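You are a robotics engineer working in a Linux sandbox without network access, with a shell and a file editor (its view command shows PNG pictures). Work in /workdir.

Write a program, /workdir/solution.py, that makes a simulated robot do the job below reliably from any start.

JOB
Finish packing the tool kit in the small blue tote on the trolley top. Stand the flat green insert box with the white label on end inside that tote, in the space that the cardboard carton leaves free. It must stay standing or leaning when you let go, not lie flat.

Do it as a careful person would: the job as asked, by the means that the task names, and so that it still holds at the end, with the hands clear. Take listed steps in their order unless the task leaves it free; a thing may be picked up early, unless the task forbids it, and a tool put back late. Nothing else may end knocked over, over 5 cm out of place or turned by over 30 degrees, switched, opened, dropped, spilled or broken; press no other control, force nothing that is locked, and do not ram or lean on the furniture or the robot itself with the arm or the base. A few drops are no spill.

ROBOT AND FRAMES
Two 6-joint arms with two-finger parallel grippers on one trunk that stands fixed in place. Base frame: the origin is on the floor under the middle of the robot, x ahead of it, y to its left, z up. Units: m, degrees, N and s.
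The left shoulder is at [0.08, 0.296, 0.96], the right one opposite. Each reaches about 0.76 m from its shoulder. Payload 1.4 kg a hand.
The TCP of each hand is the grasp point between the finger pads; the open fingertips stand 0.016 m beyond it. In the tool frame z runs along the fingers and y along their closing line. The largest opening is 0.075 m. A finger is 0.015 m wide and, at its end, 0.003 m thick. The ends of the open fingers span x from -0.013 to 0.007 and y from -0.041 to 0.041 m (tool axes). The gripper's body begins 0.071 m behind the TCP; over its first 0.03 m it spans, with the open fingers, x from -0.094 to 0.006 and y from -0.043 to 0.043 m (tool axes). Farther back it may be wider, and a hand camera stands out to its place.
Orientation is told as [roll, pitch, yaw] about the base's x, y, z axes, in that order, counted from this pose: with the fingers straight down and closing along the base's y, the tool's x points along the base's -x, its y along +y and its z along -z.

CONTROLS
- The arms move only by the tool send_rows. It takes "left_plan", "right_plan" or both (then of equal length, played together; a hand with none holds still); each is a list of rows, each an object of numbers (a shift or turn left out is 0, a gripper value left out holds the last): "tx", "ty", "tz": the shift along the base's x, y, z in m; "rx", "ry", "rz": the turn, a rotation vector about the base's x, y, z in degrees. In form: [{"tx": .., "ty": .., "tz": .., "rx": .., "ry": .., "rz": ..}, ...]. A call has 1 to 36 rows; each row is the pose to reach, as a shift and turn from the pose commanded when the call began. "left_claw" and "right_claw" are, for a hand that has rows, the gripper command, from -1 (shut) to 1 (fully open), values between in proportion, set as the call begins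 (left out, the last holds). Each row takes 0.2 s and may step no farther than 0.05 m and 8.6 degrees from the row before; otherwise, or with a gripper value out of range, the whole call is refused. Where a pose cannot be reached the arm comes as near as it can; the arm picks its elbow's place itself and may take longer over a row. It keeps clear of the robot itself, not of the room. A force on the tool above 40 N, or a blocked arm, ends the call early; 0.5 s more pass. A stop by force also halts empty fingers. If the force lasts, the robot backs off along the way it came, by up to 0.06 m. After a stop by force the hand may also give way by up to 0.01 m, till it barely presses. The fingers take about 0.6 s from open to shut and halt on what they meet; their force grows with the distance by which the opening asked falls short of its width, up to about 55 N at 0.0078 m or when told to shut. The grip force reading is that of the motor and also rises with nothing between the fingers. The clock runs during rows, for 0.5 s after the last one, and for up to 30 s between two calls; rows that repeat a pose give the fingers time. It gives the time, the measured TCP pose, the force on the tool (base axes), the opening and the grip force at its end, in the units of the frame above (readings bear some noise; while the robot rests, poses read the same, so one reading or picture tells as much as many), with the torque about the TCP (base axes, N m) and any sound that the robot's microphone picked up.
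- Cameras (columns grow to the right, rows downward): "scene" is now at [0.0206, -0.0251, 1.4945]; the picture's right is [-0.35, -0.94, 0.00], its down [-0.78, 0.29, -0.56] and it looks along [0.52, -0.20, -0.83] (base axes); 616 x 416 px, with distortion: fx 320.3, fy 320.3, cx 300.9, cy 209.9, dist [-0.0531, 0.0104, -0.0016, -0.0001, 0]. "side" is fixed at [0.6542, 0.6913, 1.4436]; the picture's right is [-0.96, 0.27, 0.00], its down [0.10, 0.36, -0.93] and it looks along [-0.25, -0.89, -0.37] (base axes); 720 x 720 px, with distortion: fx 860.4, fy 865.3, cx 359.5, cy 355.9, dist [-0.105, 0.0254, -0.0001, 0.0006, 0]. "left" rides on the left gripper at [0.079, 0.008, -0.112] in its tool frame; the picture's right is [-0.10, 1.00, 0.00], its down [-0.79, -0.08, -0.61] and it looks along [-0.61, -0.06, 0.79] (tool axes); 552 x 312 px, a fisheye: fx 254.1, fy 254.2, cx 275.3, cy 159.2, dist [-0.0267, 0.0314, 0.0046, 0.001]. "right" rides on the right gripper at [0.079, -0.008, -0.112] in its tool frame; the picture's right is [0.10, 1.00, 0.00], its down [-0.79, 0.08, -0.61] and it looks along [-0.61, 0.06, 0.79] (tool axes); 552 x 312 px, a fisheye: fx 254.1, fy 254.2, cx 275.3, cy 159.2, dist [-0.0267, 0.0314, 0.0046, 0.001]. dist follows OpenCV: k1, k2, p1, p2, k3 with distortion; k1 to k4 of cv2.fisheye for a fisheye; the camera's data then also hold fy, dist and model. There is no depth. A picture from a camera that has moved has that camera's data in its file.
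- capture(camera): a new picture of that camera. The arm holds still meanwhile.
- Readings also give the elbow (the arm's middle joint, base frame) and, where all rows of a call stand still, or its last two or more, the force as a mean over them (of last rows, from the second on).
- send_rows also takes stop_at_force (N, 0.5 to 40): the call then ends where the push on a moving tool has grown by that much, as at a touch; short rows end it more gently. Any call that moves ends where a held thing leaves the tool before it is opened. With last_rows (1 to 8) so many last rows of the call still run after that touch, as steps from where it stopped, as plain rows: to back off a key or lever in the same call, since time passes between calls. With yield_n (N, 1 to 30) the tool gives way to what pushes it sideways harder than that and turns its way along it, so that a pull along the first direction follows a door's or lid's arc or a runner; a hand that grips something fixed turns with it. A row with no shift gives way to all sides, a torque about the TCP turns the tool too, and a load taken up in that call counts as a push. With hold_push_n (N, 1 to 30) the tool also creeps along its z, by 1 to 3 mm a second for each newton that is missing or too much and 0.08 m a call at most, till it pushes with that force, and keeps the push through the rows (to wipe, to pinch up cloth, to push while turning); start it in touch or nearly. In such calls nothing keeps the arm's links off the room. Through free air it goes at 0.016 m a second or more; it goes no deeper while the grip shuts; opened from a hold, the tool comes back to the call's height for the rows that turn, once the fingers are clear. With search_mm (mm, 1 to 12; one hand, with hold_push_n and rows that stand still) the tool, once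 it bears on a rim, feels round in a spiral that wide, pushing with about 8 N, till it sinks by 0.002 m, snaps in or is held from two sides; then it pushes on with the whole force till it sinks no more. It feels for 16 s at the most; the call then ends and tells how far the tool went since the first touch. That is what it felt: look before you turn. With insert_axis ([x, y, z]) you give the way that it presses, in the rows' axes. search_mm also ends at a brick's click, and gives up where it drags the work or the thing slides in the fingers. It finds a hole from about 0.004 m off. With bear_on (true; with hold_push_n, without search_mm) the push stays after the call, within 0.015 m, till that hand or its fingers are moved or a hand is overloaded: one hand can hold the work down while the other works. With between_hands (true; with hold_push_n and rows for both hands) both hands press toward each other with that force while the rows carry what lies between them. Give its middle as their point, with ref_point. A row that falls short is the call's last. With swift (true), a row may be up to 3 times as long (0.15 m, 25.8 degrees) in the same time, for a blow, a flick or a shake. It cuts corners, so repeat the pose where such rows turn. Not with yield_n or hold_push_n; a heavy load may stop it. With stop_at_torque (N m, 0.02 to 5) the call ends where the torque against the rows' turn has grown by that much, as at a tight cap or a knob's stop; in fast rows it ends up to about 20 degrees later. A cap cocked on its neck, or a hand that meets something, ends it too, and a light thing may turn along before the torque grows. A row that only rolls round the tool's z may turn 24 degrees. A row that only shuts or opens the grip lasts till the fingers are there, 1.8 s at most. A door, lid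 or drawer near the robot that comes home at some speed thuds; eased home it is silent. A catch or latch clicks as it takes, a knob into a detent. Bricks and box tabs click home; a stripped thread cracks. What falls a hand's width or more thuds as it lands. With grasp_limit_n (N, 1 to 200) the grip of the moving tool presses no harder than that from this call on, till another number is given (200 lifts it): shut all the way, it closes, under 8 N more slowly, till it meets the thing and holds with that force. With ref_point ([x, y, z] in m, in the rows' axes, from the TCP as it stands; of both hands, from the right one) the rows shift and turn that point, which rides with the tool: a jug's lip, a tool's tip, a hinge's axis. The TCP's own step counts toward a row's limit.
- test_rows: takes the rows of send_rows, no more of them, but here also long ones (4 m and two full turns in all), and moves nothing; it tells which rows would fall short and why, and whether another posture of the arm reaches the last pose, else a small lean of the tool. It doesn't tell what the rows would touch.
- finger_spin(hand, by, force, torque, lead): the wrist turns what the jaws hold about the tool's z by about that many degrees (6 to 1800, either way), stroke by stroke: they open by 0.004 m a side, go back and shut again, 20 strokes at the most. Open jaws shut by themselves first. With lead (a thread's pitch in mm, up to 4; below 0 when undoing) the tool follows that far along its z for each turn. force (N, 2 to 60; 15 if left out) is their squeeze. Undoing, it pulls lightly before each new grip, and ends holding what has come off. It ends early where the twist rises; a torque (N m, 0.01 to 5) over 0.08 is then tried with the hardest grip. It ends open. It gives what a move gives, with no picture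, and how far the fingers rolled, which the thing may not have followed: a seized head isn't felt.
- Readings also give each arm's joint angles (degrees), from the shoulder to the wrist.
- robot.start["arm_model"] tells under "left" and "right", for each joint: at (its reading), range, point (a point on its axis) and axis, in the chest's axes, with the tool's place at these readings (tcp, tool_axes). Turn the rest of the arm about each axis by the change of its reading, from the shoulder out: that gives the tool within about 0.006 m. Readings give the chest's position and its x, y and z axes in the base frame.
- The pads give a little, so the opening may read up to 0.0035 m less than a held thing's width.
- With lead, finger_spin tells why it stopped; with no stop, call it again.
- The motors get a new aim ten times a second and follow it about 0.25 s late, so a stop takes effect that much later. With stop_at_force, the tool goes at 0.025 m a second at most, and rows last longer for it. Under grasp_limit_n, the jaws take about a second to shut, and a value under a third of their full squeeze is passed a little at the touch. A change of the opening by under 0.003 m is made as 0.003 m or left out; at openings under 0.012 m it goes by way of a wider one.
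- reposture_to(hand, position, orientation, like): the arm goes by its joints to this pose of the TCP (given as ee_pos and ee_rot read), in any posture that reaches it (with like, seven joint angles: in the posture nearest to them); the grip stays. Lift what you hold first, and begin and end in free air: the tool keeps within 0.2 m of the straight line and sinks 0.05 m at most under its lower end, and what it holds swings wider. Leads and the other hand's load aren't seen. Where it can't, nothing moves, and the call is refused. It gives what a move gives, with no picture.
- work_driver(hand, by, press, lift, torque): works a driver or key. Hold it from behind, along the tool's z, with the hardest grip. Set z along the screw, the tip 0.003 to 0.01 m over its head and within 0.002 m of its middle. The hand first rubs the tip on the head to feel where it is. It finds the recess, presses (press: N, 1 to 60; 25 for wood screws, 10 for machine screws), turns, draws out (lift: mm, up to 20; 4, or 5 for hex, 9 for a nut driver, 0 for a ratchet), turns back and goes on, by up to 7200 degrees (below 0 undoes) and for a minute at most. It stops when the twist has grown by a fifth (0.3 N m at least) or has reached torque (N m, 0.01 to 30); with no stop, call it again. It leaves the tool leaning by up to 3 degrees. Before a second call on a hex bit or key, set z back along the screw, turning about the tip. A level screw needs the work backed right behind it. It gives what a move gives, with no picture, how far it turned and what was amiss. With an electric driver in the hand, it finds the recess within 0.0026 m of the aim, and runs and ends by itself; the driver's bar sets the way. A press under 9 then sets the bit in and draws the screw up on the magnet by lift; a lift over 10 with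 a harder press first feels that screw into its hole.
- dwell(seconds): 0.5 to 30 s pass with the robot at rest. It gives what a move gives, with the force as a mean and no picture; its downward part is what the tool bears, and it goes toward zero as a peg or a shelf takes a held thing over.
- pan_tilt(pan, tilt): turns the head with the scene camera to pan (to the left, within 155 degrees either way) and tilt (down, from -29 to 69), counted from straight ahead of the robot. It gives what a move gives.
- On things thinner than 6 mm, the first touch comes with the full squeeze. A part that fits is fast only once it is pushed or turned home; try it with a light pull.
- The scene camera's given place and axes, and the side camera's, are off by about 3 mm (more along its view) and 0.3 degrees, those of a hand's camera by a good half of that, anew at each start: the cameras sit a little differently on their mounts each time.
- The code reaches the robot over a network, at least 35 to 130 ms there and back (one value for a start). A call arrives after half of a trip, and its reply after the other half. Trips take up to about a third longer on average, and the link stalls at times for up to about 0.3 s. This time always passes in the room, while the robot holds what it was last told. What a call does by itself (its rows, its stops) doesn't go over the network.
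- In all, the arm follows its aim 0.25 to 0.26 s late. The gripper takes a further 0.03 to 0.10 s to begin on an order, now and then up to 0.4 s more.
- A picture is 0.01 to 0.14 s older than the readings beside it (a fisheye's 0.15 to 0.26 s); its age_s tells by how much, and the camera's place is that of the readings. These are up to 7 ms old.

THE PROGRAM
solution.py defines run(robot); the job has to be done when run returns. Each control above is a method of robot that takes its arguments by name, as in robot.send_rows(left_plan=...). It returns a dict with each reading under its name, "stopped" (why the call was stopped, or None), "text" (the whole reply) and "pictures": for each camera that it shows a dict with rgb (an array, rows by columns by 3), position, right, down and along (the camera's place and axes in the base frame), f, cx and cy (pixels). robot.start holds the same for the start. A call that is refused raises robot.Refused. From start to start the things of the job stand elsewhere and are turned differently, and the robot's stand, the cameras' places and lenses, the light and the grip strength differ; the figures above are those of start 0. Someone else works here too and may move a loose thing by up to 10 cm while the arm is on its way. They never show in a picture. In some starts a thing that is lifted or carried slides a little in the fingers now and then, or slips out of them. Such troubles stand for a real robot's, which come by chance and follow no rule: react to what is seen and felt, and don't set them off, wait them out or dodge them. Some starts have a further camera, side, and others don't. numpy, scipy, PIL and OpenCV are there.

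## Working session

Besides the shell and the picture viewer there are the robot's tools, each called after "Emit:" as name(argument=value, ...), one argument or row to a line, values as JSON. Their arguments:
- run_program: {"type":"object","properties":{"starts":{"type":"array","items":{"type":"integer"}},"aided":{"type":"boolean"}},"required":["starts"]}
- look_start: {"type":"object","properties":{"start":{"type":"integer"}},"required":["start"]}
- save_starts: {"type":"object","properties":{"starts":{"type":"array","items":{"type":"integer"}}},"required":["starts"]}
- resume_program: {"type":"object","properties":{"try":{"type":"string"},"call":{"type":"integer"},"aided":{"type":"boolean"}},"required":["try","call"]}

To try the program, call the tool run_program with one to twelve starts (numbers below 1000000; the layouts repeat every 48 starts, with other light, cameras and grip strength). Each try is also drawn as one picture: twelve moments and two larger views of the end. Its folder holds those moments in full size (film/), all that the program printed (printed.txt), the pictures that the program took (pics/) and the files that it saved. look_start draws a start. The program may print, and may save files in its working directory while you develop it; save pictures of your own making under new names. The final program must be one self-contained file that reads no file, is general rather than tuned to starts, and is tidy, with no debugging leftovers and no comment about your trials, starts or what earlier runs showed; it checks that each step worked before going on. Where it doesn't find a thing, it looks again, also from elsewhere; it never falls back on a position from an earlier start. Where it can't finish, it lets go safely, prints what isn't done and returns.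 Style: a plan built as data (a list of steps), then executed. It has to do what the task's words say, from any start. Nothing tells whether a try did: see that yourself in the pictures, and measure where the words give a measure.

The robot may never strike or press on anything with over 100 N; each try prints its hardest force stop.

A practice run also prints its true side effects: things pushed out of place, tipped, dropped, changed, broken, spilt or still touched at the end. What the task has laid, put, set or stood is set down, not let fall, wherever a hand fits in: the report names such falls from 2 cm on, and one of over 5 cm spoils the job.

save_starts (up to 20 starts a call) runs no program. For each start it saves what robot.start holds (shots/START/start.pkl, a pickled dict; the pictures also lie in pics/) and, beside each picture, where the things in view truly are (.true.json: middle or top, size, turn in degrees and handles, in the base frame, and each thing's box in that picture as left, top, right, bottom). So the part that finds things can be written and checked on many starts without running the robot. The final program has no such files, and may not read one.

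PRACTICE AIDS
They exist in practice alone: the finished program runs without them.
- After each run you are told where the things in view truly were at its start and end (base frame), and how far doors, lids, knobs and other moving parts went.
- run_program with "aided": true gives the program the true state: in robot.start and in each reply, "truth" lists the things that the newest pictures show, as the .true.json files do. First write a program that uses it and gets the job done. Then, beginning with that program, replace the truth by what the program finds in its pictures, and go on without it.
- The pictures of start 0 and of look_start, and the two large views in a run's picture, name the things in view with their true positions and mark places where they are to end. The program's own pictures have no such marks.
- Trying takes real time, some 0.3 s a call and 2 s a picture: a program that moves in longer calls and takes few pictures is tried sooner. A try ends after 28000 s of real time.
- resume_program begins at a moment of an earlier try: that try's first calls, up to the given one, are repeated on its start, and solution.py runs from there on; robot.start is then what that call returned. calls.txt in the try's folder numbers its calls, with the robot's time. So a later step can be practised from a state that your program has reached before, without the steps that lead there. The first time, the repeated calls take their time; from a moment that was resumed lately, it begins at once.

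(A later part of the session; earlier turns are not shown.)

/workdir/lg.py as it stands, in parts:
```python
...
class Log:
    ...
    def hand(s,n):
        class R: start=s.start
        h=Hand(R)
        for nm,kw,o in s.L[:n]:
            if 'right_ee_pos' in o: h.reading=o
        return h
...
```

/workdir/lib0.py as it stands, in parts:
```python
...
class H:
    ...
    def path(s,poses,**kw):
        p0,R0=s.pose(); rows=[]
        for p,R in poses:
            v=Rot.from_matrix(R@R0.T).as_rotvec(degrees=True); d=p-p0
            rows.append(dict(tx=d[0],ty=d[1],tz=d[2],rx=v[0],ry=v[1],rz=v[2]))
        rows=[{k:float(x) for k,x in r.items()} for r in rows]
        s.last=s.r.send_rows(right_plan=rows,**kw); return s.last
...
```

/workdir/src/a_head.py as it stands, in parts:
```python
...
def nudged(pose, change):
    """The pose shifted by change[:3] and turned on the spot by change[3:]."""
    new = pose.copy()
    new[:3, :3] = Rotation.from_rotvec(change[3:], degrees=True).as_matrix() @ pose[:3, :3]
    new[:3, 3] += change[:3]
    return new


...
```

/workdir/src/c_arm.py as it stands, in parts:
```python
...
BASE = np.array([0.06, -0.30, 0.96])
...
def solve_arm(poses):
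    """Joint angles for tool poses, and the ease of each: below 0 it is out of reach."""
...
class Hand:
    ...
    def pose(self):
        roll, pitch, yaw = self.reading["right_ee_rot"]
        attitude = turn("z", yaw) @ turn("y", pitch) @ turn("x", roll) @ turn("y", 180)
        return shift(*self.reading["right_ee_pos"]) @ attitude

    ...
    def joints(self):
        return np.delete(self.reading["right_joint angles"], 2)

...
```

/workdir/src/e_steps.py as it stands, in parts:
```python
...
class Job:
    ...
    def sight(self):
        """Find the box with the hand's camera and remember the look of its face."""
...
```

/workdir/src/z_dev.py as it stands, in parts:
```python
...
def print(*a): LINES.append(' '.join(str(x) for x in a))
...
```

```bash
cd /workdir && cat > t30.py <<'E'
from lg import *
L=Log(sys.argv[1])
for n in range(int(sys.argv[2]),int(sys.argv[3])+1):
    nm,kw,o=L.L[n-1]
    if nm=='send_rows':
        h=L.hand(n); j,e=solve_arm(h.pose)
        print(n,len(kw['right_plan']),{k:round(v,4) for k,v in kw['right_plan'][-1].items()},'->',o['right_ee_pos'],o['right_ee_rot'],o['right_joint angles'],'ease %.4f'%e,'F',o['right_ft_force'])
        print('     ',[l[:250] for l in o['text'].splitlines() if 'short' in l or 'stop' in l or 'stretch' in l])
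E
python t30.py 024_start23 5 16
```

```text
5 31 {'tx': 0.429, 'ty': -0.0156, 'tz': -0.2148, 'rx': 41.7073, 'ry': -1.0021, 'rz': -18.1628} -> [0.7038, -0.339, 0.9724] [46.2, -27.6, -54.8] [-10.2, 56.2, 0.0, 39.5, 34.1, 73.3, 40.5] ease 0.0129 F [-10.1, 1.5, -1.5]
      []
7 2 {'tx': 0.0125, 'ty': -0.0137, 'tz': -0.0172, 'rx': 0.6039, 'ry': 0.6005, 'rz': 0.5416} -> [0.7207, -0.3511, 0.9662] [47.3, -27.9, -55.2] [-11.2, 67.4, 0.0, 19.9, 41.8, 72.0, 40.2] ease 0.0007 F [-7.4, 0.7, 0.2]
      []
8 1 {'tx': -0.0044, 'ty': -0.0016, 'tz': -0.011, 'rx': 0.2861, 'ry': 1.5691, 'rz': 0.4362} -> [0.7218, -0.354, 0.9747] [49.3, -28.5, -55.4] [-11.8, 65.5, 0.0, 23.1, 38.9, 70.5, 40.0] ease 0.0016 F [-0.3, -0.2, 2.5]
      []
9 2 {'tx': 0.0, 'ty': 0.0, 'tz': 0.0255, 'rx': 0.0, 'ry': 0.0, 'rz': 0.0} -> [0.712, -0.3501, 0.9437] [46.5, -24.0, -53.5] [-12.0, 65.9, 0.0, 26.7, 39.6, 69.0, 40.4] ease 0.0033 F [12.1, -3.3, -2.4]
      ['right hand out of reach, approached as far as the arm can: row 1 (row 1: the arm is stretched; short by 0.005 m and 0.0 degrees)', 'stops so far: 1, the hardest at 40 N', 'stopped in row 2 (right hand): the force on the tool passed its limit at 40 N (the readings are from after the stop); the commanded pose is now the measured one']
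10 1 {'tx': 0.0043, 'ty': -0.0026, 'tz': 0.0, 'rx': -2.4708, 'ry': -1.2961, 'rz': -0.8825} -> [0.7183, -0.3563, 0.9652] [48.2, -29.0, -55.6] [-11.7, 61.6, 0.0, 32.2, 34.1, 71.8, 39.6] ease 0.0068 F [13.7, -3.5, 2.1]
      ['stops so far: 1, the hardest at 40 N']
11 2 {'tx': 0.0, 'ty': 0.0, 'tz': 0.0165, 'rx': 0.0, 'ry': 0.0, 'rz': 0.0} -> [0.7208, -0.3567, 1.0025] [50.6, -31.2, -56.7] [-11.7, 62.7, 0.0, 23.3, 38.8, 71.7, 39.6] ease 0.0018 F [-9.7, 3.1, -1.6]
      ['stops so far: 1, the hardest at 40 N']
12 2 {'tx': -0.0045, 'ty': 0.004, 'tz': 0.0, 'rx': 1.3941, 'ry': 5.7996, 'rz': 0.3027} -> [0.7112, -0.3542, 0.9557] [45.2, -26.1, -54.1] [-11.7, 65.2, 0.0, 25.0, 41.6, 71.7, 39.6] ease 0.0024 F [5.6, -1.9, -2.3]
      ['right hand out of reach, approached as far as the arm can: row 2 (row 2: the arm is stretched; short by 0.005 m and 5.0 degrees)', 'stops so far: 2, the hardest at 40 N', 'stopped in row 2 (right hand): the force on the tool passed its limit at 40 N (the readings are from after the stop); the commanded pose is now the measured one']
15 4 {'tx': -0.0099, 'ty': 0.0137, 'tz': 0.0471, 'rx': 0.0, 'ry': 0.0, 'rz': 0.0} -> [0.6999, -0.3508, 0.9434] [42.3, -23.2, -53.0] [-11.6, 65.0, 0.0, 26.2, 44.6, 71.8, 39.8] ease 0.0031 F [-1.4, -0.7, -0.9]
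      ['right hand out of reach, approached as far as the arm can: row 3 (row 3: the arm is stretched; short by 0.007 m and 0.0 degrees)', 'stops so far: 3, the hardest at 40 N', 'stopped in row 3 (right hand): the force on the tool passed its limit at 40 N (the readings are from after the stop); the commanded pose is now the measured one']
16 31 {'tx': -0.4231, 'ty': 0.028, 'tz': 0.24, 'rx': -41.6914, 'ry': -3.5149, 'rz': 20.094} -> [0.2806, -0.3207, 1.1972] [0.8, -49.6, -5.3] [-6.5, -26.6, 0.0, 81.4, 75.7, 88.2, -0.8] ease 0.0247 F [-0.6, 0.4, -6.0]
      ['stops so far: 3, the hardest at 40 N']
```

```bash
cd /workdir && cat > t31.py <<'E'
from lg import *
import glob,os,re,collections
S=collections.defaultdict(list); sight=[]
for run in sorted(glob.glob('runs/01[5-9]_*')+glob.glob('runs/02[0-24]_*')):
    run=os.path.basename(run)
    try: L=Log(run); txt=open(f'runs/{run}/notes.txt').read().splitlines()
    except Exception as e: continue
    steps=[(int(l.split()[0]),l.split(':')[0].split(' ',1)[1]) for l in txt if re.match(r'\d+ .*: t ',l)]
    moves=[(int(l.split()[0]),l.split()[2]) for l in txt if ' MOVE ' in l]
    for n,(nm,kw,o) in enumerate(L.L,1):
        if nm=='send_rows':
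            st=next((s for k,s in steps if k>=n),None)
            kind=next((s for k,s in moves[::-1] if k<=n),None)
            S[(kind,st)].append((o['right_joint angles'][3],run,n))
    for l in txt:
        if ' sight ' in l:
            n=int(l.split()[0]); d=np.array(l.split('[')[1].strip(']').split(),float)
            p=L.hand(n).pose[:3,3]; r=p[:2]-BASE[:2]; R=norm(r)
            kind=next((s for k,s in moves[::-1] if k<=n),None)
            if norm(d[:3])<0.03: sight.append((R,d[:2]@r/R,d[2],kind,L.hand(n).joints[2]))
for k,v in sorted(S.items(),key=lambda kv:str(kv[0])):
    v.sort()
    if v[0][0]<42: print(k,len(v),[(a,b[:12]) for a,b,c in v[:5]])
sight.sort()
A=np.array([s[:3] for s in sight])
for lo in np.arange(0.25,0.7,0.05):
    m=(A[:,0]>=lo)&(A[:,0]<lo+0.05)
    if m.any(): print('%.2f n=%d radial %.1f±%.1f max %.1f  z %.1f±%.1f max %.1f'%(lo,m.sum(),*[1e3*f(A[m,1]) for f in (np.mean,np.std,np.max)],*[1e3*f(A[m,2]) for f in (np.mean,np.std,np.max)]))
E
python t31.py; grep -h "MOVE drag" runs/0*/notes.txt | wc -l;  grep -l "MOVE drag" runs/0*/notes.txt
```

```text
('carry', 'go over the box') 87 [(41.6, '016_start53'), (51.8, '018_start104'), (52.8, '017_start67'), (53.1, '019_start105'), (53.9, '019_start108')]
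('carry', 'grasp the box') 74 [(41.9, '022_start152'), (51.6, '019_start97'), (54.4, '016_start53'), (55.0, '016_start56'), (55.0, '021_start145')]
('drag', 'back off') 28 [(41.0, '017_start65'), (46.5, '017_start65'), (63.4, '016_start59'), (70.5, '016_start59'), (71.0, '016_start59')]
('drag', 'close in on it') 42 [(39.4, '018_start65'), (39.7, '022_start209'), (41.0, '017_start65'), (41.1, '017_start65'), (41.8, '017_start65')]
('drag', 'drag the box nearer') 104 [(34.9, '022_start209'), (37.2, '022_start209'), (37.4, '022_start209'), (38.2, '022_start209'), (38.3, '022_start209')]
('hook', 'back off') 26 [(19.9, '024_start23'), (20.0, '019_start161'), (23.1, '024_start23'), (23.3, '024_start23'), (25.0, '024_start23')]
('hook', 'close in on it') 16 [(34.9, '018_start113'), (35.1, '018_start113'), (43.6, '022_start203'), (51.9, '024_start23'), (53.1, '022_start209')]
('hook', 'drag the box nearer') 30 [(38.7, '018_start113'), (43.3, '022_start203'), (53.9, '022_start209'), (54.0, '022_start209'), (55.6, '024_start23')]
('hook', 'go over the box') 12 [(33.7, '019_start161'), (36.8, '018_start113'), (39.5, '024_start23'), (46.3, '022_start203'), (49.2, '024_start23')]
('stand', 'dip its foot into the tote') 88 [(40.4, '022_start158'), (45.1, '017_start67'), (47.1, '022_start159'), (47.2, '022_start194'), (48.9, '018_start65')]
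('stand', 'draw the fingers back') 25 [(35.8, '022_start158'), (41.8, '022_start163'), (45.1, '021_start151'), (48.1, '021_start149'), (49.7, '022_start194')]
('stand', 'draw the hand out') 84 [(16.2, '016_start53'), (16.3, '017_start50'), (16.4, '016_start54'), (16.6, '018_start146'), (16.6, '018_start9')]
('stand', 'let it lean on the wall') 67 [(25.4, '022_start158'), (30.9, '017_start67'), (30.9, '022_start163'), (34.6, '021_start151'), (36.3, '022_start194')]
('stand', 'lower it further') 83 [(38.1, '022_start163'), (39.5, '022_start163'), (41.0, '022_start158'), (42.1, '017_start67'), (46.5, '017_start98')]
('stand', 'move the arm out of the view') 83 [(16.6, '019_start97'), (80.6, '022_start159'), (80.9, '021_start111'), (80.9, '021_start153'), (81.6, '022_start154')]
('stand', 'rise out of the tote') 27 [(40.0, '022_start162'), (40.8, '022_start194'), (43.0, '022_start159'), (44.4, '021_start114'), (44.7, '021_start150')]
('stand', 'set its foot on the floor') 208 [(19.5, '022_start158'), (21.1, '022_start158'), (21.3, '017_start67'), (22.9, '022_start163'), (24.5, '022_start163')]
('stand', 'tip it upright over the tote') 70 [(41.2, '022_start162'), (41.9, '022_start194'), (42.0, '018_start146'), (42.6, '022_start159'), (43.1, '017_start63')]
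0.25 n=4 radial 2.4±2.5 max 5.8  z 2.7±0.2 max 3.0
0.30 n=20 radial 0.2±3.4 max 6.8  z -1.8±4.7 max 6.5
0.35 n=55 radial -3.4±5.0 max 11.5  z -1.9±3.1 max 5.5
0.40 n=44 radial -1.1±5.0 max 16.1  z -2.5±4.5 max 6.8
0.45 n=17 radial -2.1±6.1 max 11.7  z -1.7±3.7 max 4.5
0.50 n=26 radial -0.4±4.3 max 9.9  z -2.1±5.1 max 8.2
0.55 n=28 radial -6.4±7.2 max 13.6  z -4.9±6.4 max 13.6
0.60 n=10 radial -4.6±6.4 max 6.1  z -2.3±9.5 max 15.0
46
runs/013_start11/notes.txt
runs/013_start9/notes.txt
runs/014_start17/notes.txt
runs/016_start59/notes.txt
runs/017_start107/notes.txt
runs/017_start65/notes.txt
runs/018_start65/notes.txt
runs/022_start209/notes.txt
```

```bash
cd /workdir && grep -n "stand \|lower\|foot\|lean\|down\|tote 0\|tote 1" runs/022_start158/notes.txt | cut -c1-230 | tail -16; python t24.py 022_start158 | tail -16; N=$(grep "lower it further" runs/022_start158/notes.txt | tail -1 | cut -d' ' -f1); python t30.py 022_start158 $N $((N+14)) | grep -v "^      \[\]" | cut -c1-270
```

```text
17:24 set it down: t 30.1 [0.4184, -0.249, 0.9202] [-0.5, -20.5, 75.5] F [4.4, -0.6, 1.0] w 0.0393 15.7 q [  5.6  16.9  97.8  57.5  70.9 -68.5]
22:   29 MOVE stand True [ 0.4219 -0.2416] -100.539 [ 0.0362 -0.      0.0126] [-0.3256  0.     -0.9455] False
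37:   43 stand 270.0 0.008 [ 0.04  -0.036] 74.5
42:   46 check tote 0.561 [ 0.0006  0.0005 -0.     -0.0002  0.0007  0.2059]
44:   46 stand 270.0 0.001 [ 0.005 -0.033] 74.5
47:   48 tote 0.851 [ 0.0051  0.0154  0.0087  4.4013 -2.6149 -3.6917]
48:48 dip its foot into the tote: t 64.5 [0.558, -0.0194, 1.0811] [-0.8, -54.9, 1.0] F [-3.2, -2.0, -2.2] w 0.0396 16.9 q [ 36.   40.2  40.4  50.3 118.7  22. ]
49:   48 stand 270.0 0.003 [ 0.01  -0.036] 74.5
52:   50 tote 0.889 [-0.0012 -0.0002 -0.001   0.109   0.2343  0.3378]
53:50 lower it further: t 65.9 [0.5699, -0.0151, 1.0606] [7.3, -53.5, -8.6] F [-10.7, -6.7, -7.3] w 0.0396 16.0 q [ 34.9  42.3  41.   48.2 117.1  27.4]
54:   50 stand 270.0 0.002 [ 0.01  -0.036] 74.5
55:   53 foot miss [ 0.0019 -0.0003 -0.0056 -0.346   0.2047 -0.0663]
56:   53 down [ 0.0093 -0.0377 -0.0007] 74.32
58:54 set its foot on the floor: t 70.0 [0.5931, -0.0118, 1.0059] [6.4, -47.2, -7.2] F [8.5, 6.3, 4.4] w 0.0396 16.6 q [ 32.6  56.1  25.   55.8 112.4  28. ]
59:55 let it lean on the wall: t 71.7 [0.5927, -0.0117, 1.0131] [7.5, -47.7, -7.9] F [-7.7, -5.2, -3.0] w 0.0537 0.1 q [ 32.5  55.2  25.4  55.6 112.1  28.2]
35 bring the fingers roun cmd-meas [-2. -1. -3.] F [-1.2  0.3  0.6] p [ 0.4156 -0.2811  0.9282]
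36 bring the fingers roun cmd-meas [-2. -1. -3.] F [-0.3  0.5  1.5] p [ 0.4144 -0.2811  0.9211]
38 bring the fingers roun cmd-meas [-1. -2. -4.] F [1.6 0.2 0.3] p [ 0.414  -0.2819  0.9196]
40 grasp the box          cmd-meas [-1. -2. -3.] F [ 0.8 -0.7  0.5] p [ 0.4139 -0.2818  0.9186]
41 lift it                cmd-meas [ 2. -1.  7.] F [-2.4  1.6 -3.1] p [ 0.4109 -0.2827  0.9305]
42 lift it                cmd-meas [3. 0. 7.] F [-1.   0.6 -2.3] p [ 0.4131 -0.283   0.9387]
44 tip it upright over th cmd-meas [2. 2. 1.] F [2.9 1.7 1.7] p [0.5739 0.012  1.1173]
47 dip its foot into the  cmd-meas [3. 0. 0.] F [-3.2 -2.  -2.2] p [ 0.558  -0.0194  1.0811]
49 lower it further       cmd-meas [4. 1. 0.] F [-10.7  -6.7  -7.3] p [ 0.5699 -0.0151  1.0606]
51 set its foot on the fl cmd-meas [ -3.  -3. -29.] F [-5.5 -3.2  1.6] p [ 0.5973 -0.0084  1.0489]
52 set its foot on the fl cmd-meas [0. 0. 0.] F [-8.6 -4.3 -2.7] p [ 0.5912 -0.0123  1.0223]
53 set its foot on the fl cmd-meas [-2. -0.  5.] F [8.5 6.3 4.4] p [ 0.5931 -0.0118  1.0059]
55 let it lean on the wal cmd-meas [-2. -0. -3.] F [-7.7 -5.2 -3. ] p [ 0.5927 -0.0117  1.0131]
56 draw the fingers back  cmd-meas [-2.  0. 12.] F [12.8  8.   5.2] p [ 0.5672 -0.0132  1.0217]
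57 rise out of the tote   cmd-meas [-4. -1. 14.] F [ 1.1  0.1 -1.9] p [0.5756 0.0129 1.1153]
58 move the arm out of th cmd-meas [-5. -1.  1.] F [1.5 0.8 4.4] p [ 0.2778 -0.3228  1.1969]
51 5 {'tx': 0.0209, 'ty': 0.0031, 'tz': -0.0411, 'rx': 0.6375, 'ry': 6.1124, 'rz': 0.791} -> [0.5973, -0.0084, 1.0489] [12.6, -51.5, -11.8] [32.6, 55.3, 0.0, 19.5, 56.3, 112.3, 28.1] ease 0.0008 F [-5.5, -3.2, 1.6]
52 2 {'tx': 0.0, 'ty': 0.0, 'tz': 0.0253, 'rx': 0.0, 'ry': 0.0, 'rz': 0.0} -> [0.5912, -0.0123, 1.0223] [7.7, -48.0, -8.1] [32.6, 56.3, 0.0, 21.1, 58.3, 112.2, 28.1] ease 0.0011 F [-8.6, -4.3, -2.7]
      ["right hand out of reach, approached as far as the arm can: row 1 (row 1: the arm can't take that pose from this posture; short by 0.013 m and 0.0 degrees)"]
53 3 {'tx': -0.0004, 'ty': 0.0003, 'tz': -0.0118, 'rx': -0.4167, 'ry': 0.7046, 'rz': 0.0076} -> [0.5931, -0.0118, 1.0059] [6.4, -47.2, -7.2] [32.6, 56.1, 0.0, 25.0, 55.8, 112.4, 28.0] ease 0.0026 F [8.5, 6.3, 4.4]
55 4 {'tx': 0.0, 'ty': 0.0, 'tz': 0.0, 'rx': 0.0, 'ry': 0.0, 'rz': 0.0} -> [0.5927, -0.0117, 1.0131] [7.5, -47.7, -7.9] [32.5, 55.2, 0.0, 25.4, 55.6, 112.1, 28.2] ease 0.0029 F [-7.7, -5.2, -3.0]
56 5 {'tx': -0.026, 'ty': -0.001, 'tz': 0.0234, 'rx': 0.0, 'ry': 0.0, 'rz': 0.0} -> [0.5672, -0.0132, 1.0217] [6.4, -45.9, -6.9] [33.7, 47.9, 0.0, 35.8, 54.7, 112.3, 29.3] ease 0.0093 F [12.8, 8.0, 5.2]
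57 10 {'tx': 0.0067, 'ty': 0.0252, 'tz': 0.0956, 'rx': -5.4843, 'ry': -22.3396, 'rz': 3.6792} -> [0.5756, 0.0129, 1.1153] [-2.9, -68.4, 4.7] [39.4, 38.4, 0.0, 46.0, 32.2, 124.8, 14.8] ease 0.0203 F [1.1, 0.1, -1.9]
58 20 {'tx': -0.2988, 'ty': -0.3357, 'tz': 0.0681, 'rx': 1.7689, 'ry': 20.3925, 'rz': -8.1083} -> [0.2778, -0.3228, 1.1969] [0.3, -49.6, -6.6] [-5.9, -27.0, 0.0, 81.6, 75.9, 90.2, 0.5] ease 0.0242 F [1.5, 0.8, 4.4]Traceback (most recent call last):
  File "/workdir/t30.py", line 4, in <module>
    nm,kw,o=L.L[n-1]
            ~~~^^^^^
IndexError: list index out of range
```

```bash
cd /workdir && cat > t32.py <<'E'
from lg import *
import re
def cmds(run):
    L=Log(run); txt=open(f'runs/{run}/notes.txt').read().splitlines()
    steps=[(int(l.split()[0]),l.split(':')[0].split(' ',1)[1]) for l in txt if re.match(r'\d+ .*: t ',l)]
    cmd=L.hand(0).pose; out=[]; prev=L.hand(0).joints
    for n,(nm,kw,o) in enumerate(L.L,1):
        if nm=='send_rows':
            st=next((s for k,s in steps if k>=n),None); h=L.hand(n)
            r=kw['right_plan'][-1]; cmd=nudged(cmd,np.array([r[k] for k in ('tx','ty','tz','rx','ry','rz')]))
            flag='STOP' if o['stopped'] else 'short' if 'short' in o['text'] else ''
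            q,e=solve_arm(cmd)
            out.append((n,st,q,e,h.joints,h.joints-prev,(cmd-h.pose)[:3,3],flag,np.array(o['right_ft_force']),len(kw['right_plan']))); prev=h.joints
            if flag: cmd=h.pose
    return out
if __name__=='__main__':
    a,b=int(sys.argv[2]),int(sys.argv[3])
    for n,st,q,e,m,mv,d,flag,F,k in cmds(sys.argv[1]):
        if a<=n<=b: print(n,k,str(st)[:14].ljust(14),'elb cmd %.1f'%q[2],'meas-cmd',np.round(m-q,1)[:4],'moved',np.round(mv,1)[:4],'dz %.0f'%(-1e3*d[2]),'F',F,flag)
E
python t32.py 024_start23 1 45; python t32.py 022_start158 44 58
```

```text
1 4 move the arm o elb cmd 100.4 meas-cmd [0.  0.8 0.1 0. ] moved [  0.   -7.6 -17.7  26.1] dz -3 F [-0.2  0.4 -2.8] 
2 12 move the arm o elb cmd 84.8 meas-cmd [0.3 0.4 0.1 0.6] moved [ -5.6 -28.3 -15.6  -4.1] dz -3 F [ 2.   2.5 -0.1] 
5 31 go over the bo elb cmd 37.8 meas-cmd [-0.1 -1.   1.7 -0.8] moved [ -4.4  84.2 -45.4 -41.1] dz 1 F [-10.1   1.5  -1.5] 
7 2 back off       elb cmd 13.8 meas-cmd [ 0.3 -3.9  6.1 -4. ] moved [ -1.   11.2 -19.6   7.7] dz 12 F [-7.4  0.7  0.2] 
8 1 back off       elb cmd 18.6 meas-cmd [-0.  -4.2  4.5 -5.4] moved [-0.6 -1.9  3.2 -2.9] dz 31 F [-0.3 -0.2  2.5] 
9 2 back off       elb cmd 13.8 meas-cmd [-0.2 -3.5 12.9 -9.9] moved [-0.2  0.4  3.6  0.7] dz -25 F [12.1 -3.3 -2.4] STOP
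10 1 back off       elb cmd 29.9 meas-cmd [-0.2 -2.9  2.3 -2.3] moved [ 0.3 -4.3  5.5 -5.5] dz 21 F [13.7 -3.5  2.1] 
11 2 back off       elb cmd 13.8 meas-cmd [-0.2 -7.9  9.5 -7.6] moved [ 0.   1.1 -8.9  4.7] dz 42 F [-9.7  3.1 -1.6] 
12 2 back off       elb cmd 13.8 meas-cmd [ -0.4  -4.5  11.2 -11.7] moved [0.  2.5 1.7 2.8] dz -4 F [ 5.6 -1.9 -2.3] STOP
15 4 back off       elb cmd 13.8 meas-cmd [-1.1 -0.4 12.4 -7.8] moved [ 0.1 -0.2  1.2  3. ] dz -59 F [-1.4 -0.7 -0.9] STOP
16 31 move the arm o elb cmd 85.0 meas-cmd [-0.5  1.4 -3.6  0.7] moved [  5.1 -91.6  55.2  31.1] dz 14 F [-0.6  0.4 -6. ] 
19 20 go over the bo elb cmd 49.4 meas-cmd [ 0.  -1.3 -0.2 -0.4] moved [  0.7  77.7 -32.2 -47.3] dz 15 F [-11.2   1.9  -2.8] 
21 2 close in on it elb cmd 52.6 meas-cmd [ 0.3 -1.7 -0.7 -0. ] moved [-1.1  0.7  2.7 -7. ] dz 23 F [ 0.3 -0.6  2.6] 
22 1 close in on it elb cmd 53.5 meas-cmd [ 0.3 -1.8  0.6 -1.1] moved [-0.4  0.1  2.2 -1.7] dz 18 F [ 3.5 -0.2  1.5] 
23 1 close in on it elb cmd 52.6 meas-cmd [ 0.2 -1.8  1.4 -1.9] moved [ 0.  -0.1 -0.1  0.1] dz 15 F [-9.2  1.7 -1.7] 
25 2 drag the box n elb cmd 55.0 meas-cmd [ 0.4 -2.   0.6 -1.1] moved [-0.8  0.6  1.6 -2.3] dz 21 F [ 4.  -0.3  1.9] 
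26 1 drag the box n elb cmd 55.9 meas-cmd [ 0.3 -2.1  0.4 -1. ] moved [-0.2  0.1  0.7 -0.8] dz 22 F [0.4 0.4 2.2] 
27 9 drag the box n elb cmd 86.5 meas-cmd [-0.1 -0.9 -0.9 -1.8] moved [  1.6 -15.6  29.3 -14.9] dz 21 F [ 7.1 -1.6  1.8] 
28 4 back off       elb cmd 83.5 meas-cmd [-0.1  0.   0.3 -1. ] moved [ 1.7 -4.1 -1.8  8.7] dz 1 F [-6.5  0.2 -2.8] 
29 18 move the arm o elb cmd 84.9 meas-cmd [-0.9  1.4 -3.4  0.1] moved [ -0.8 -59.3  -2.3  65.2] dz 13 F [0.4 2.1 0.2] 
32 17 go over the bo elb cmd 58.0 meas-cmd [-0.6  0.  -3.2  2.6] moved [  1.4  68.6 -26.7 -26.8] dz 16 F [-10.    1.3  -3. ] 
34 2 close in on it elb cmd 61.6 meas-cmd [-0.7 -0.3 -3.5  3.1] moved [ 0.7  1.   3.3 -8.3] dz 20 F [-6.  -0.9  0.3] 
36 2 bring the fing elb cmd 65.9 meas-cmd [-0.7 -0.6 -2.8  2.5] moved [ 0.5  0.7  5.  -6.1] dz 20 F [ 0.4 -1.9  2. ] 
38 4 grasp the box  elb cmd 65.9 meas-cmd [-0.7 -0.7 -2.2  1.2] moved [ 0.  -0.1  0.6 -1.3] dz 20 F [ 3.5 -0.5  4.2] 
39 3 lift it        elb cmd 61.9 meas-cmd [-0.6  0.1 -2.9  2.7] moved [ 0.1  0.4 -4.7  5.9] dz 13 F [-12.2   1.1  -3. ] 
40 1 lift it        elb cmd 62.3 meas-cmd [-0.6  0.9 -2.6  2.6] moved [ 0.   0.1  0.7 -1.4] dz 4 F [-1.4 -0.5 -0.9] 
41 1 lift it        elb cmd 62.0 meas-cmd [-0.4  1.5 -2.8  2.5] moved [ 0.  -0.1 -0.5  0.1] dz -1 F [ 9.5 -0.8  1.3] 
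42 12 carry the box  elb cmd 87.6 meas-cmd [-0.6  2.1 -4.4  4.4] moved [ -1.1 -19.7  24.   25.5] dz 6 F [ 8.4 -1.6  0.8] 
43 1 set it down    elb cmd 90.1 meas-cmd [-0.7  1.9 -4.6  5.1] moved [ 0.4  0.   2.3 -1.4] dz 9 F [ 1.2 -1.6 -0.5] 
44 1 set it down    elb cmd 90.5 meas-cmd [-0.7  1.8 -4.9  5.4] moved [ 0.1  0.   0.1 -0.7] dz 11 F [ 4.3 -1.8  0.2] 
45 4 set it down    elb cmd 93.0 meas-cmd [-0.5  1.1 -4.   4.5] moved [ 0.2  0.   3.4 -4.1] dz 11 F [ 6.  -2.8  0.9] 
44 33 tip it upright elb cmd 45.5 meas-cmd [-0.2 -0.7  0.9  0.5] moved [ 52.9  22.8 -56.3 -28.5] dz -1 F [2.9 1.7 1.7] 
47 6 dip its foot i elb cmd 39.3 meas-cmd [ 0.3 -0.7  1.1 -0.2] moved [-3.4  2.3 -6.  18. ] dz -0 F [-3.2 -2.  -2.2] 
49 3 lower it furth elb cmd 40.0 meas-cmd [ 0.3 -0.7  1.   0.1] moved [-1.1  2.1  0.6 -2.1] dz -0 F [-10.7  -6.7  -7.3] 
51 5 set its foot o elb cmd 13.8 meas-cmd [ 0.2 -5.   5.7 -5.8] moved [ -2.3  13.  -21.5   8.1] dz 29 F [-5.5 -3.2  1.6] 
52 2 set its foot o elb cmd 13.8 meas-cmd [ 0.2 -1.6  7.3 -6.2] moved [0.  1.  1.6 2. ] dz -23 F [-8.6 -4.3 -2.7] short
53 3 set its foot o elb cmd 27.3 meas-cmd [-0.   1.7 -2.3  0.9] moved [ 0.  -0.2  3.9 -2.5] dz -5 F [8.5 6.3 4.4] 
55 4 let it lean on elb cmd 27.3 meas-cmd [-0.1  0.8 -1.9  0.7] moved [-0.1 -0.9  0.4 -0.2] dz 3 F [-7.7 -5.2 -3. ] 
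56 5 draw the finge elb cmd 36.6 meas-cmd [-0.5  1.6 -0.8  0.5] moved [ 1.2 -7.3 10.4 -0.9] dz -12 F [12.8  8.   5.2] 
57 10 rise out of th elb cmd 46.6 meas-cmd [-0.4  1.6 -0.6  0.8] moved [  5.7  -9.5  10.2 -22.5] dz -14 F [ 1.1  0.1 -1.9] 
58 20 move the arm o elb cmd 81.4 meas-cmd [ 1.   0.6  0.2 -0.8] moved [-45.3 -65.4  35.6  43.7] dz -1 F [1.5 0.8 4.4] 
```

```bash
cd /workdir && cat > t33.py <<'E'
from lg import *
import re,glob,os
rows=[]
for run in sorted(glob.glob('runs/019_*')+glob.glob('runs/02[0-24-9]_*')):
    run=os.path.basename(run)
    try: L=Log(run); txt=open(f'runs/{run}/notes.txt').read().splitlines()
    except Exception: continue
    steps=[(int(l.split()[0]),l.split(':')[0].split(' ',1)[1]) for l in txt if re.match(r'\d+ .*: t ',l)]
    prev=None
    for n,(nm,kw,o) in enumerate(L.L,1):
        if nm!='send_rows': continue
        r=kw['right_plan'][-1]; v=np.array([r[k] for k in ('tx','ty','tz','rx','ry','rz')])
        if prev is not None and v[2]>0.006 and np.abs(np.delete(v,2)).max()<1e-9:
            st=next((s for k,s in steps if k>=n),None); p=np.array(prev['right_ee_pos'])
            rows.append((str(st),norm(p[:2]-BASE[:2]),run,n,v[2]+0.005,prev['right_ft_force'],prev['right_joint angles'][3],o['right_ee_pos'][2]-p[2],o['right_ft_force']))
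        prev=o
for r in sorted(rows): print(r[0][:20].ljust(20),'r %.2f'%r[1],r[2].ljust(13),r[3],'push %.0f'%(1e3*r[4]),'F',r[5],'elb',r[6],'rose %.1f'%(1e3*r[7]),r[8])
E
python t33.py
```

```text
back off             r 0.66 024_start23   11 push 21 F [13.7, -3.5, 2.1] elb 32.2 rose 37.3 [-9.7, 3.1, -1.6]
back off             r 0.66 024_start23   9 push 30 F [-0.3, -0.2, 2.5] elb 23.1 rose -31.0 [12.1, -3.3, -2.4]
bring the fingers ro r 0.34 021_start144  42 push 12 F [2.4, -0.1, 6.0] elb 111.0 rose 0.9 [-0.5, 0.3, 1.7]
bring the fingers ro r 0.34 021_start144  36 push 14 F [4.0, -2.8, 7.1] elb 111.0 rose 0.6 [-1.1, 0.6, 0.9]
bring the fingers ro r 0.35 022_start154  58 push 12 F [-0.8, 0.5, 7.5] elb 108.2 rose 0.3 [-4.3, -1.7, 1.1]
bring the fingers ro r 0.35 022_start154  53 push 13 F [1.3, 0.3, 7.3] elb 108.4 rose 0.3 [-2.5, -2.6, 1.6]
bring the fingers ro r 0.35 022_start156  41 push 14 F [-1.7, 0.1, 6.2] elb 105.6 rose 0.7 [-4.5, 1.2, 1.0]
bring the fingers ro r 0.35 022_start162  43 push 13 F [-0.4, 1.6, 7.6] elb 107.1 rose 0.4 [-2.5, 0.2, 1.3]
bring the fingers ro r 0.35 022_start162  37 push 13 F [-0.2, 0.3, 6.2] elb 107.3 rose 0.5 [-0.9, -1.1, -0.3]
bring the fingers ro r 0.35 022_start162  31 push 13 F [1.0, 2.9, 7.1] elb 107.7 rose 0.5 [-0.5, -0.8, 2.6]
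bring the fingers ro r 0.39 022_start154  16 push 14 F [-3.8, -0.2, 5.8] elb 107.2 rose 0.6 [-6.3, -3.1, 1.3]
bring the fingers ro r 0.39 022_start154  22 push 13 F [-0.7, 1.8, 8.7] elb 106.2 rose 0.3 [-1.4, 0.8, 3.4]
bring the fingers ro r 0.41 022_start160  24 push 13 F [-4.8, -0.1, 5.1] elb 84.0 rose -0.2 [-8.5, 0.9, -0.5]
bring the fingers ro r 0.41 022_start160  19 push 13 F [0.1, 0.1, 8.4] elb 84.4 rose 0.3 [-2.9, 0.0, 0.5]
bring the fingers ro r 0.41 022_start160  13 push 13 F [2.1, -0.1, 6.4] elb 84.9 rose 0.2 [-0.5, 1.0, 0.7]
bring the fingers ro r 0.55 021_start145  12 push 13 F [-7.1, 0.0, 0.2] elb 56.7 rose 0.3 [-11.2, -0.7, -1.3]
bring the fingers ro r 0.56 021_start150  12 push 18 F [0.7, -0.1, 5.0] elb 65.6 rose 0.4 [-8.9, -0.1, -1.4]
bring the fingers ro r 0.56 021_start150  20 push 12 F [-4.9, -0.8, 3.6] elb 65.1 rose 0.2 [-7.5, -1.1, -1.4]
bring the fingers ro r 0.56 021_start150  16 push 13 F [-0.2, 0.3, 2.8] elb 65.0 rose 0.1 [-9.0, -1.9, -2.2]
drag the box nearer  r 0.61 021_start149  14 push 13 F [1.0, 0.9, 0.4] elb 63.6 rose 0.3 [-3.5, 0.2, -0.6]
lift it              r 0.29 021_start148  103 push 26 F [0.7, 0.1, 1.6] elb 119.4 rose 12.2 [0.4, 0.8, -3.4]
lift it              r 0.30 019_start97   52 push 26 F [-0.8, -2.5, 0.0] elb 118.7 rose 13.3 [0.4, 0.1, -2.1]
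lift it              r 0.30 019_start100  33 push 26 F [0.6, -1.4, 2.3] elb 119.3 rose 11.9 [0.9, -0.6, -2.3]
lift it              r 0.30 019_start97   183 push 26 F [1.9, -1.9, 5.4] elb 117.7 rose 6.8 [-0.4, -1.0, -3.3]
lift it              r 0.30 019_start97   72 push 26 F [0.0, 0.6, 2.0] elb 117.9 rose 10.9 [0.5, -0.3, -2.6]
lift it              r 0.30 021_start145  33 push 26 F [-0.4, -0.3, 1.3] elb 114.4 rose 12.4 [-0.1, -1.2, -3.9]
lift it              r 0.31 022_start160  63 push 26 F [0.8, 0.2, 0.3] elb 101.9 rose 18.4 [-1.1, 1.3, -3.7]
lift it              r 0.31 019_start99   57 push 26 F [-5.4, 0.5, 27.5] elb 115.0 rose 3.5 [-4.1, -1.1, 16.0]
lift it              r 0.32 019_start97   90 push 26 F [-2.1, -1.5, 0.5] elb 114.1 rose 12.8 [4.4, 2.0, -2.2]
lift it              r 0.32 021_start147  50 push 26 F [0.1, -0.1, 1.3] elb 112.5 rose 13.8 [1.2, 0.9, -2.7]
lift it              r 0.32 021_start147  29 push 26 F [-1.5, -1.2, 0.8] elb 113.2 rose 11.8 [0.2, -0.7, -2.6]
lift it              r 0.33 022_start203  52 push 26 F [0.3, 0.5, 0.2] elb 126.6 rose 10.9 [-3.8, -0.6, -4.2]
lift it              r 0.33 022_start203  70 push 26 F [1.5, 0.1, 3.3] elb 111.0 rose 10.1 [0.5, -0.7, -3.0]
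lift it              r 0.33 021_start144  45 push 26 F [3.0, -3.1, 2.3] elb 110.6 rose 7.3 [-1.0, 0.6, -3.5]
lift it              r 0.33 021_start148  86 push 26 F [-0.9, -1.1, 2.7] elb 101.5 rose 12.0 [-1.8, -0.2, -2.8]
lift it              r 0.34 019_start97   124 push 26 F [0.3, 0.2, 2.4] elb 105.5 rose 8.9 [-0.1, -0.2, -3.7]
lift it              r 0.34 019_start96   32 push 26 F [0.3, 0.4, 1.1] elb 109.5 rose 11.9 [-1.9, 1.2, -4.2]
lift it              r 0.34 022_start154  61 push 26 F [-1.4, -0.4, 2.8] elb 108.1 rose 8.1 [-1.5, -0.2, -2.5]
lift it              r 0.35 021_start114  39 push 26 F [1.9, -0.5, 2.0] elb 109.2 rose 10.9 [0.2, -0.3, -3.3]
lift it              r 0.35 022_start209  63 push 26 F [-0.9, -0.4, 2.8] elb 104.2 rose 9.4 [1.0, -0.5, -3.4]
lift it              r 0.35 019_start161  58 push 26 F [-1.8, -1.2, 1.1] elb 107.7 rose 11.7 [-2.1, -1.1, -2.4]
lift it              r 0.35 022_start152  38 push 26 F [-1.7, 0.0, 6.9] elb 97.9 rose 3.9 [2.4, -1.2, -1.7]
lift it              r 0.35 022_start162  46 push 26 F [1.2, 0.7, 3.9] elb 106.8 rose 8.0 [-3.0, -3.0, -3.5]
lift it              r 0.35 019_start105  61 push 26 F [0.1, -0.8, 1.5] elb 103.5 rose 11.3 [-0.5, -0.7, -3.2]
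lift it              r 0.35 022_start157  32 push 26 F [0.0, 0.5, 1.8] elb 99.2 rose 12.4 [-1.7, 1.9, -2.5]
lift it              r 0.35 022_start156  46 push 26 F [3.3, -1.8, 3.3] elb 104.9 rose 7.1 [1.6, -1.1, -0.9]
lift it              r 0.35 019_start97   159 push 26 F [-2.0, -4.3, 12.8] elb 88.8 rose 2.0 [-3.1, 0.1, 2.3]
lift it              r 0.35 019_start101  81 push 26 F [1.4, 0.0, -0.8] elb 102.6 rose 14.3 [2.2, -0.4, -2.7]
lift it              r 0.35 019_start105  82 push 26 F [-1.0, 0.5, 1.7] elb 101.2 rose 8.6 [-1.0, 0.7, -2.6]
lift it              r 0.35 022_start203  26 push 26 F [3.2, 2.0, 0.1] elb 125.4 rose 14.6 [-2.2, -1.7, -3.3]
lift it              r 0.35 019_start108  39 push 26 F [3.1, -2.2, 3.8] elb 103.9 rose 8.3 [2.4, -0.3, -1.1]
lift it              r 0.35 021_start153  34 push 26 F [1.0, -0.3, 3.0] elb 103.4 rose 11.3 [0.2, 0.8, -3.3]
lift it              r 0.35 022_start158  41 push 26 F [0.8, -0.7, 0.5] elb 105.8 rose 11.9 [-2.4, 1.6, -3.1]
lift it              r 0.36 019_start110  48 push 26 F [-1.4, -3.5, 10.2] elb 105.8 rose 2.6 [-4.5, 1.6, 0.4]
lift it              r 0.36 021_start112  23 push 26 F [2.7, -0.4, 2.7] elb 90.0 rose 14.1 [-0.9, 0.4, -2.2]
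lift it              r 0.37 021_start150  45 push 26 F [0.6, -0.2, -0.4] elb 93.0 rose 12.6 [-0.4, 0.5, -2.9]
lift it              r 0.37 019_start105  103 push 26 F [-2.7, 1.8, 0.3] elb 92.8 rose 14.5 [-2.6, 0.4, -3.0]
lift it              r 0.38 022_start163  31 push 26 F [2.7, 1.1, 2.9] elb 98.0 rose 9.9 [-1.5, 0.1, -2.9]
lift it              r 0.38 021_start148  54 push 26 F [2.4, -1.2, 2.5] elb 88.5 rose 10.5 [-2.1, 0.8, -3.0]
lift it              r 0.38 022_start154  25 push 26 F [-4.1, -0.4, 2.4] elb 106.0 rose 5.6 [-1.4, -0.3, -1.9]
lift it              r 0.38 019_start106  12 push 26 F [-0.1, -1.3, 2.1] elb 106.1 rose 8.6 [-0.7, -1.5, -3.2]
lift it              r 0.39 022_start194  37 push 26 F [-3.9, -1.9, 0.0] elb 89.6 rose 12.8 [-1.8, -0.8, -2.0]
lift it              r 0.40 021_start151  66 push 26 F [1.1, -0.1, 1.3] elb 90.6 rose 10.8 [-3.3, -1.4, -2.8]
lift it              r 0.40 019_start103  25 push 26 F [1.3, 1.3, 0.7] elb 108.7 rose 8.4 [-0.2, -0.8, -3.6]
lift it              r 0.40 022_start159  33 push 26 F [-2.1, -0.4, 3.6] elb 92.2 rose 9.0 [-3.9, -2.5, -1.7]
lift it              r 0.40 021_start111  32 push 26 F [-3.7, -1.2, 1.3] elb 92.1 rose 10.6 [-1.6, -0.9, -2.7]
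lift it              r 0.40 024_start23   62 push 26 F [2.3, 0.7, 2.3] elb 89.5 rose 8.6 [1.8, 1.0, -1.5]
lift it              r 0.40 019_start103  43 push 26 F [-1.8, -0.5, -0.2] elb 90.5 rose 11.0 [-2.4, -1.5, -3.1]
lift it              r 0.40 021_start115  41 push 26 F [-1.8, -1.4, 1.1] elb 91.1 rose 12.6 [-4.6, -1.1, -2.7]
lift it              r 0.41 022_start162  13 push 26 F [-0.6, 1.0, 2.3] elb 78.2 rose 14.2 [-4.4, -0.4, -3.3]
lift it              r 0.42 022_start160  29 push 26 F [-2.4, -0.6, 2.1] elb 84.2 rose 12.9 [-4.8, -0.5, -1.5]
lift it              r 0.42 019_start96   16 push 26 F [-1.3, -0.8, -0.2] elb 76.1 rose 19.8 [-4.9, -0.6, -3.9]
lift it              r 0.42 021_start147  13 push 26 F [-1.0, 0.1, 1.2] elb 77.9 rose 15.1 [-3.5, 0.0, -2.7]
lift it              r 0.42 021_start144  13 push 26 F [0.1, -0.5, 3.4] elb 74.6 rose 12.5 [-9.2, -0.4, -3.6]
lift it              r 0.42 021_start148  29 push 26 F [-2.5, -1.0, 1.1] elb 72.2 rose 16.4 [-9.8, 0.5, -3.8]
lift it              r 0.43 019_start100  14 push 26 F [-0.3, -0.6, 1.5] elb 83.5 rose 12.7 [-4.2, 0.9, -3.3]
lift it              r 0.43 021_start148  13 push 26 F [1.0, -0.4, 1.1] elb 70.6 rose 16.1 [-6.1, 0.9, -3.0]
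lift it              r 0.43 019_start109  33 push 26 F [-2.7, 0.0, 1.9] elb 80.6 rose 11.8 [-3.9, -0.6, -2.1]
lift it              r 0.44 019_start101  61 push 26 F [-3.8, -0.1, -1.4] elb 77.2 rose 16.4 [-6.3, 1.2, -2.3]
lift it              r 0.44 021_start111  13 push 26 F [-3.0, -0.2, 1.6] elb 75.4 rose 11.8 [-7.8, -0.7, -3.0]
lift it              r 0.45 022_start159  13 push 26 F [-5.1, -0.2, -0.3] elb 75.0 rose 16.6 [-6.2, -0.9, -2.6]
lift it              r 0.45 019_start109  13 push 26 F [-1.9, -0.8, 1.0] elb 75.9 rose 12.5 [-6.5, 1.1, -2.9]
lift it              r 0.45 022_start157  15 push 26 F [-2.4, -1.0, 2.0] elb 72.7 rose 11.1 [-8.7, 1.5, -4.2]
lift it              r 0.45 021_start149  32 push 26 F [-4.0, 2.2, 0.1] elb 78.1 rose 15.2 [6.4, -1.8, 0.9]
lift it              r 0.46 022_start209  43 push 26 F [3.0, 1.0, 4.2] elb 72.6 rose 8.2 [-6.0, -1.2, -2.2]
lift it              r 0.47 021_start114  23 push 26 F [-0.2, -0.1, 0.5] elb 64.4 rose 18.3 [-5.8, 0.7, -2.3]
lift it              r 0.47 019_start161  40 push 26 F [3.0, 0.9, 3.1] elb 69.8 rose 10.6 [-9.9, -1.6, -3.1]
lift it              r 0.48 019_start101  41 push 26 F [-5.9, 0.8, 0.8] elb 73.5 rose 15.8 [-5.0, 1.0, -3.7]
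lift it              r 0.49 021_start151  33 push 26 F [2.2, 0.1, 4.0] elb 57.4 rose 7.5 [-13.1, -1.6, -3.9]
lift it              r 0.49 022_start158  20 push 26 F [-4.1, -0.6, 1.0] elb 66.7 rose 7.9 [-6.8, 1.3, -1.9]
lift it              r 0.49 019_start97   35 push 26 F [-4.2, -0.7, 0.0] elb 61.4 rose 14.7 [-7.4, -0.1, -3.7]
lift it              r 0.49 019_start99   23 push 26 F [-5.1, -0.4, 2.0] elb 60.8 rose 12.3 [-0.6, -0.6, -1.2]
lift it              r 0.49 019_start110  16 push 26 F [1.4, -0.6, 6.5] elb 58.9 rose 8.8 [-10.2, 1.0, -3.2]
lift it              r 0.51 019_start105  39 push 26 F [0.3, -0.3, 0.9] elb 70.4 rose 14.6 [-7.3, 1.5, -3.0]
lift it              r 0.52 022_start163  13 push 26 F [-5.3, 1.0, 1.0] elb 58.7 rose 14.2 [-9.1, 0.8, -1.9]
lift it              r 0.53 021_start115  23 push 26 F [-3.4, -0.3, -0.1] elb 68.9 rose 10.2 [-5.7, -0.2, -2.9]
lift it              r 0.53 022_start194  21 push 26 F [2.8, -0.7, 0.6] elb 59.2 rose 17.2 [-9.8, 1.5, -4.6]
lift it              r 0.54 019_start108  16 push 26 F [-3.0, 0.1, 2.4] elb 61.1 rose 5.1 [-7.5, -1.1, -2.3]
lift it              r 0.54 022_start156  18 push 26 F [-9.4, -0.2, 0.1] elb 63.3 rose 8.4 [-10.5, 1.3, -3.3]
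lift it              r 0.55 021_start145  15 push 26 F [-0.5, -0.7, 1.7] elb 55.0 rose 12.0 [-7.9, -0.2, -2.7]
lift it              r 0.55 019_start105  19 push 26 F [4.6, -1.6, 2.1] elb 71.4 rose 12.9 [-1.2, -0.7, -2.4]
lift it              r 0.55 021_start153  16 push 26 F [-0.8, -0.3, 3.1] elb 70.0 rose 5.0 [0.4, -1.5, 0.6]
lift it              r 0.56 021_start150  24 push 26 F [-5.6, -1.2, -0.1] elb 64.1 rose 12.3 [-9.5, -1.5, -3.4]
lift it              r 0.57 024_start23   39 push 26 F [3.5, -0.5, 4.2] elb 63.7 rose 14.3 [-12.2, 1.1, -3.0]
open the fingers     r 0.34 021_start148  71 push 26 F [-0.1, 0.2, 1.7] elb 101.7 rose 15.3 [0.2, -0.5, 0.0]
open the fingers     r 0.34 019_start97   108 push 26 F [1.7, 2.7, 2.8] elb 107.7 rose 11.1 [1.2, -0.2, -2.9]
open the fingers     r 0.40 021_start151  50 push 26 F [1.8, 0.7, 2.4] elb 88.8 rose 9.6 [-2.6, -1.7, -3.7]
set its foot on the  r 0.61 022_start158  52 push 30 F [-5.5, -3.2, 1.6] elb 19.5 rose -26.6 [-8.6, -4.3, -2.7]
set its foot on the  r 0.64 021_start151  79 push 14 F [4.3, 2.7, 3.4] elb 36.8 rose 0.1 [-7.5, -3.2, -3.0]
```

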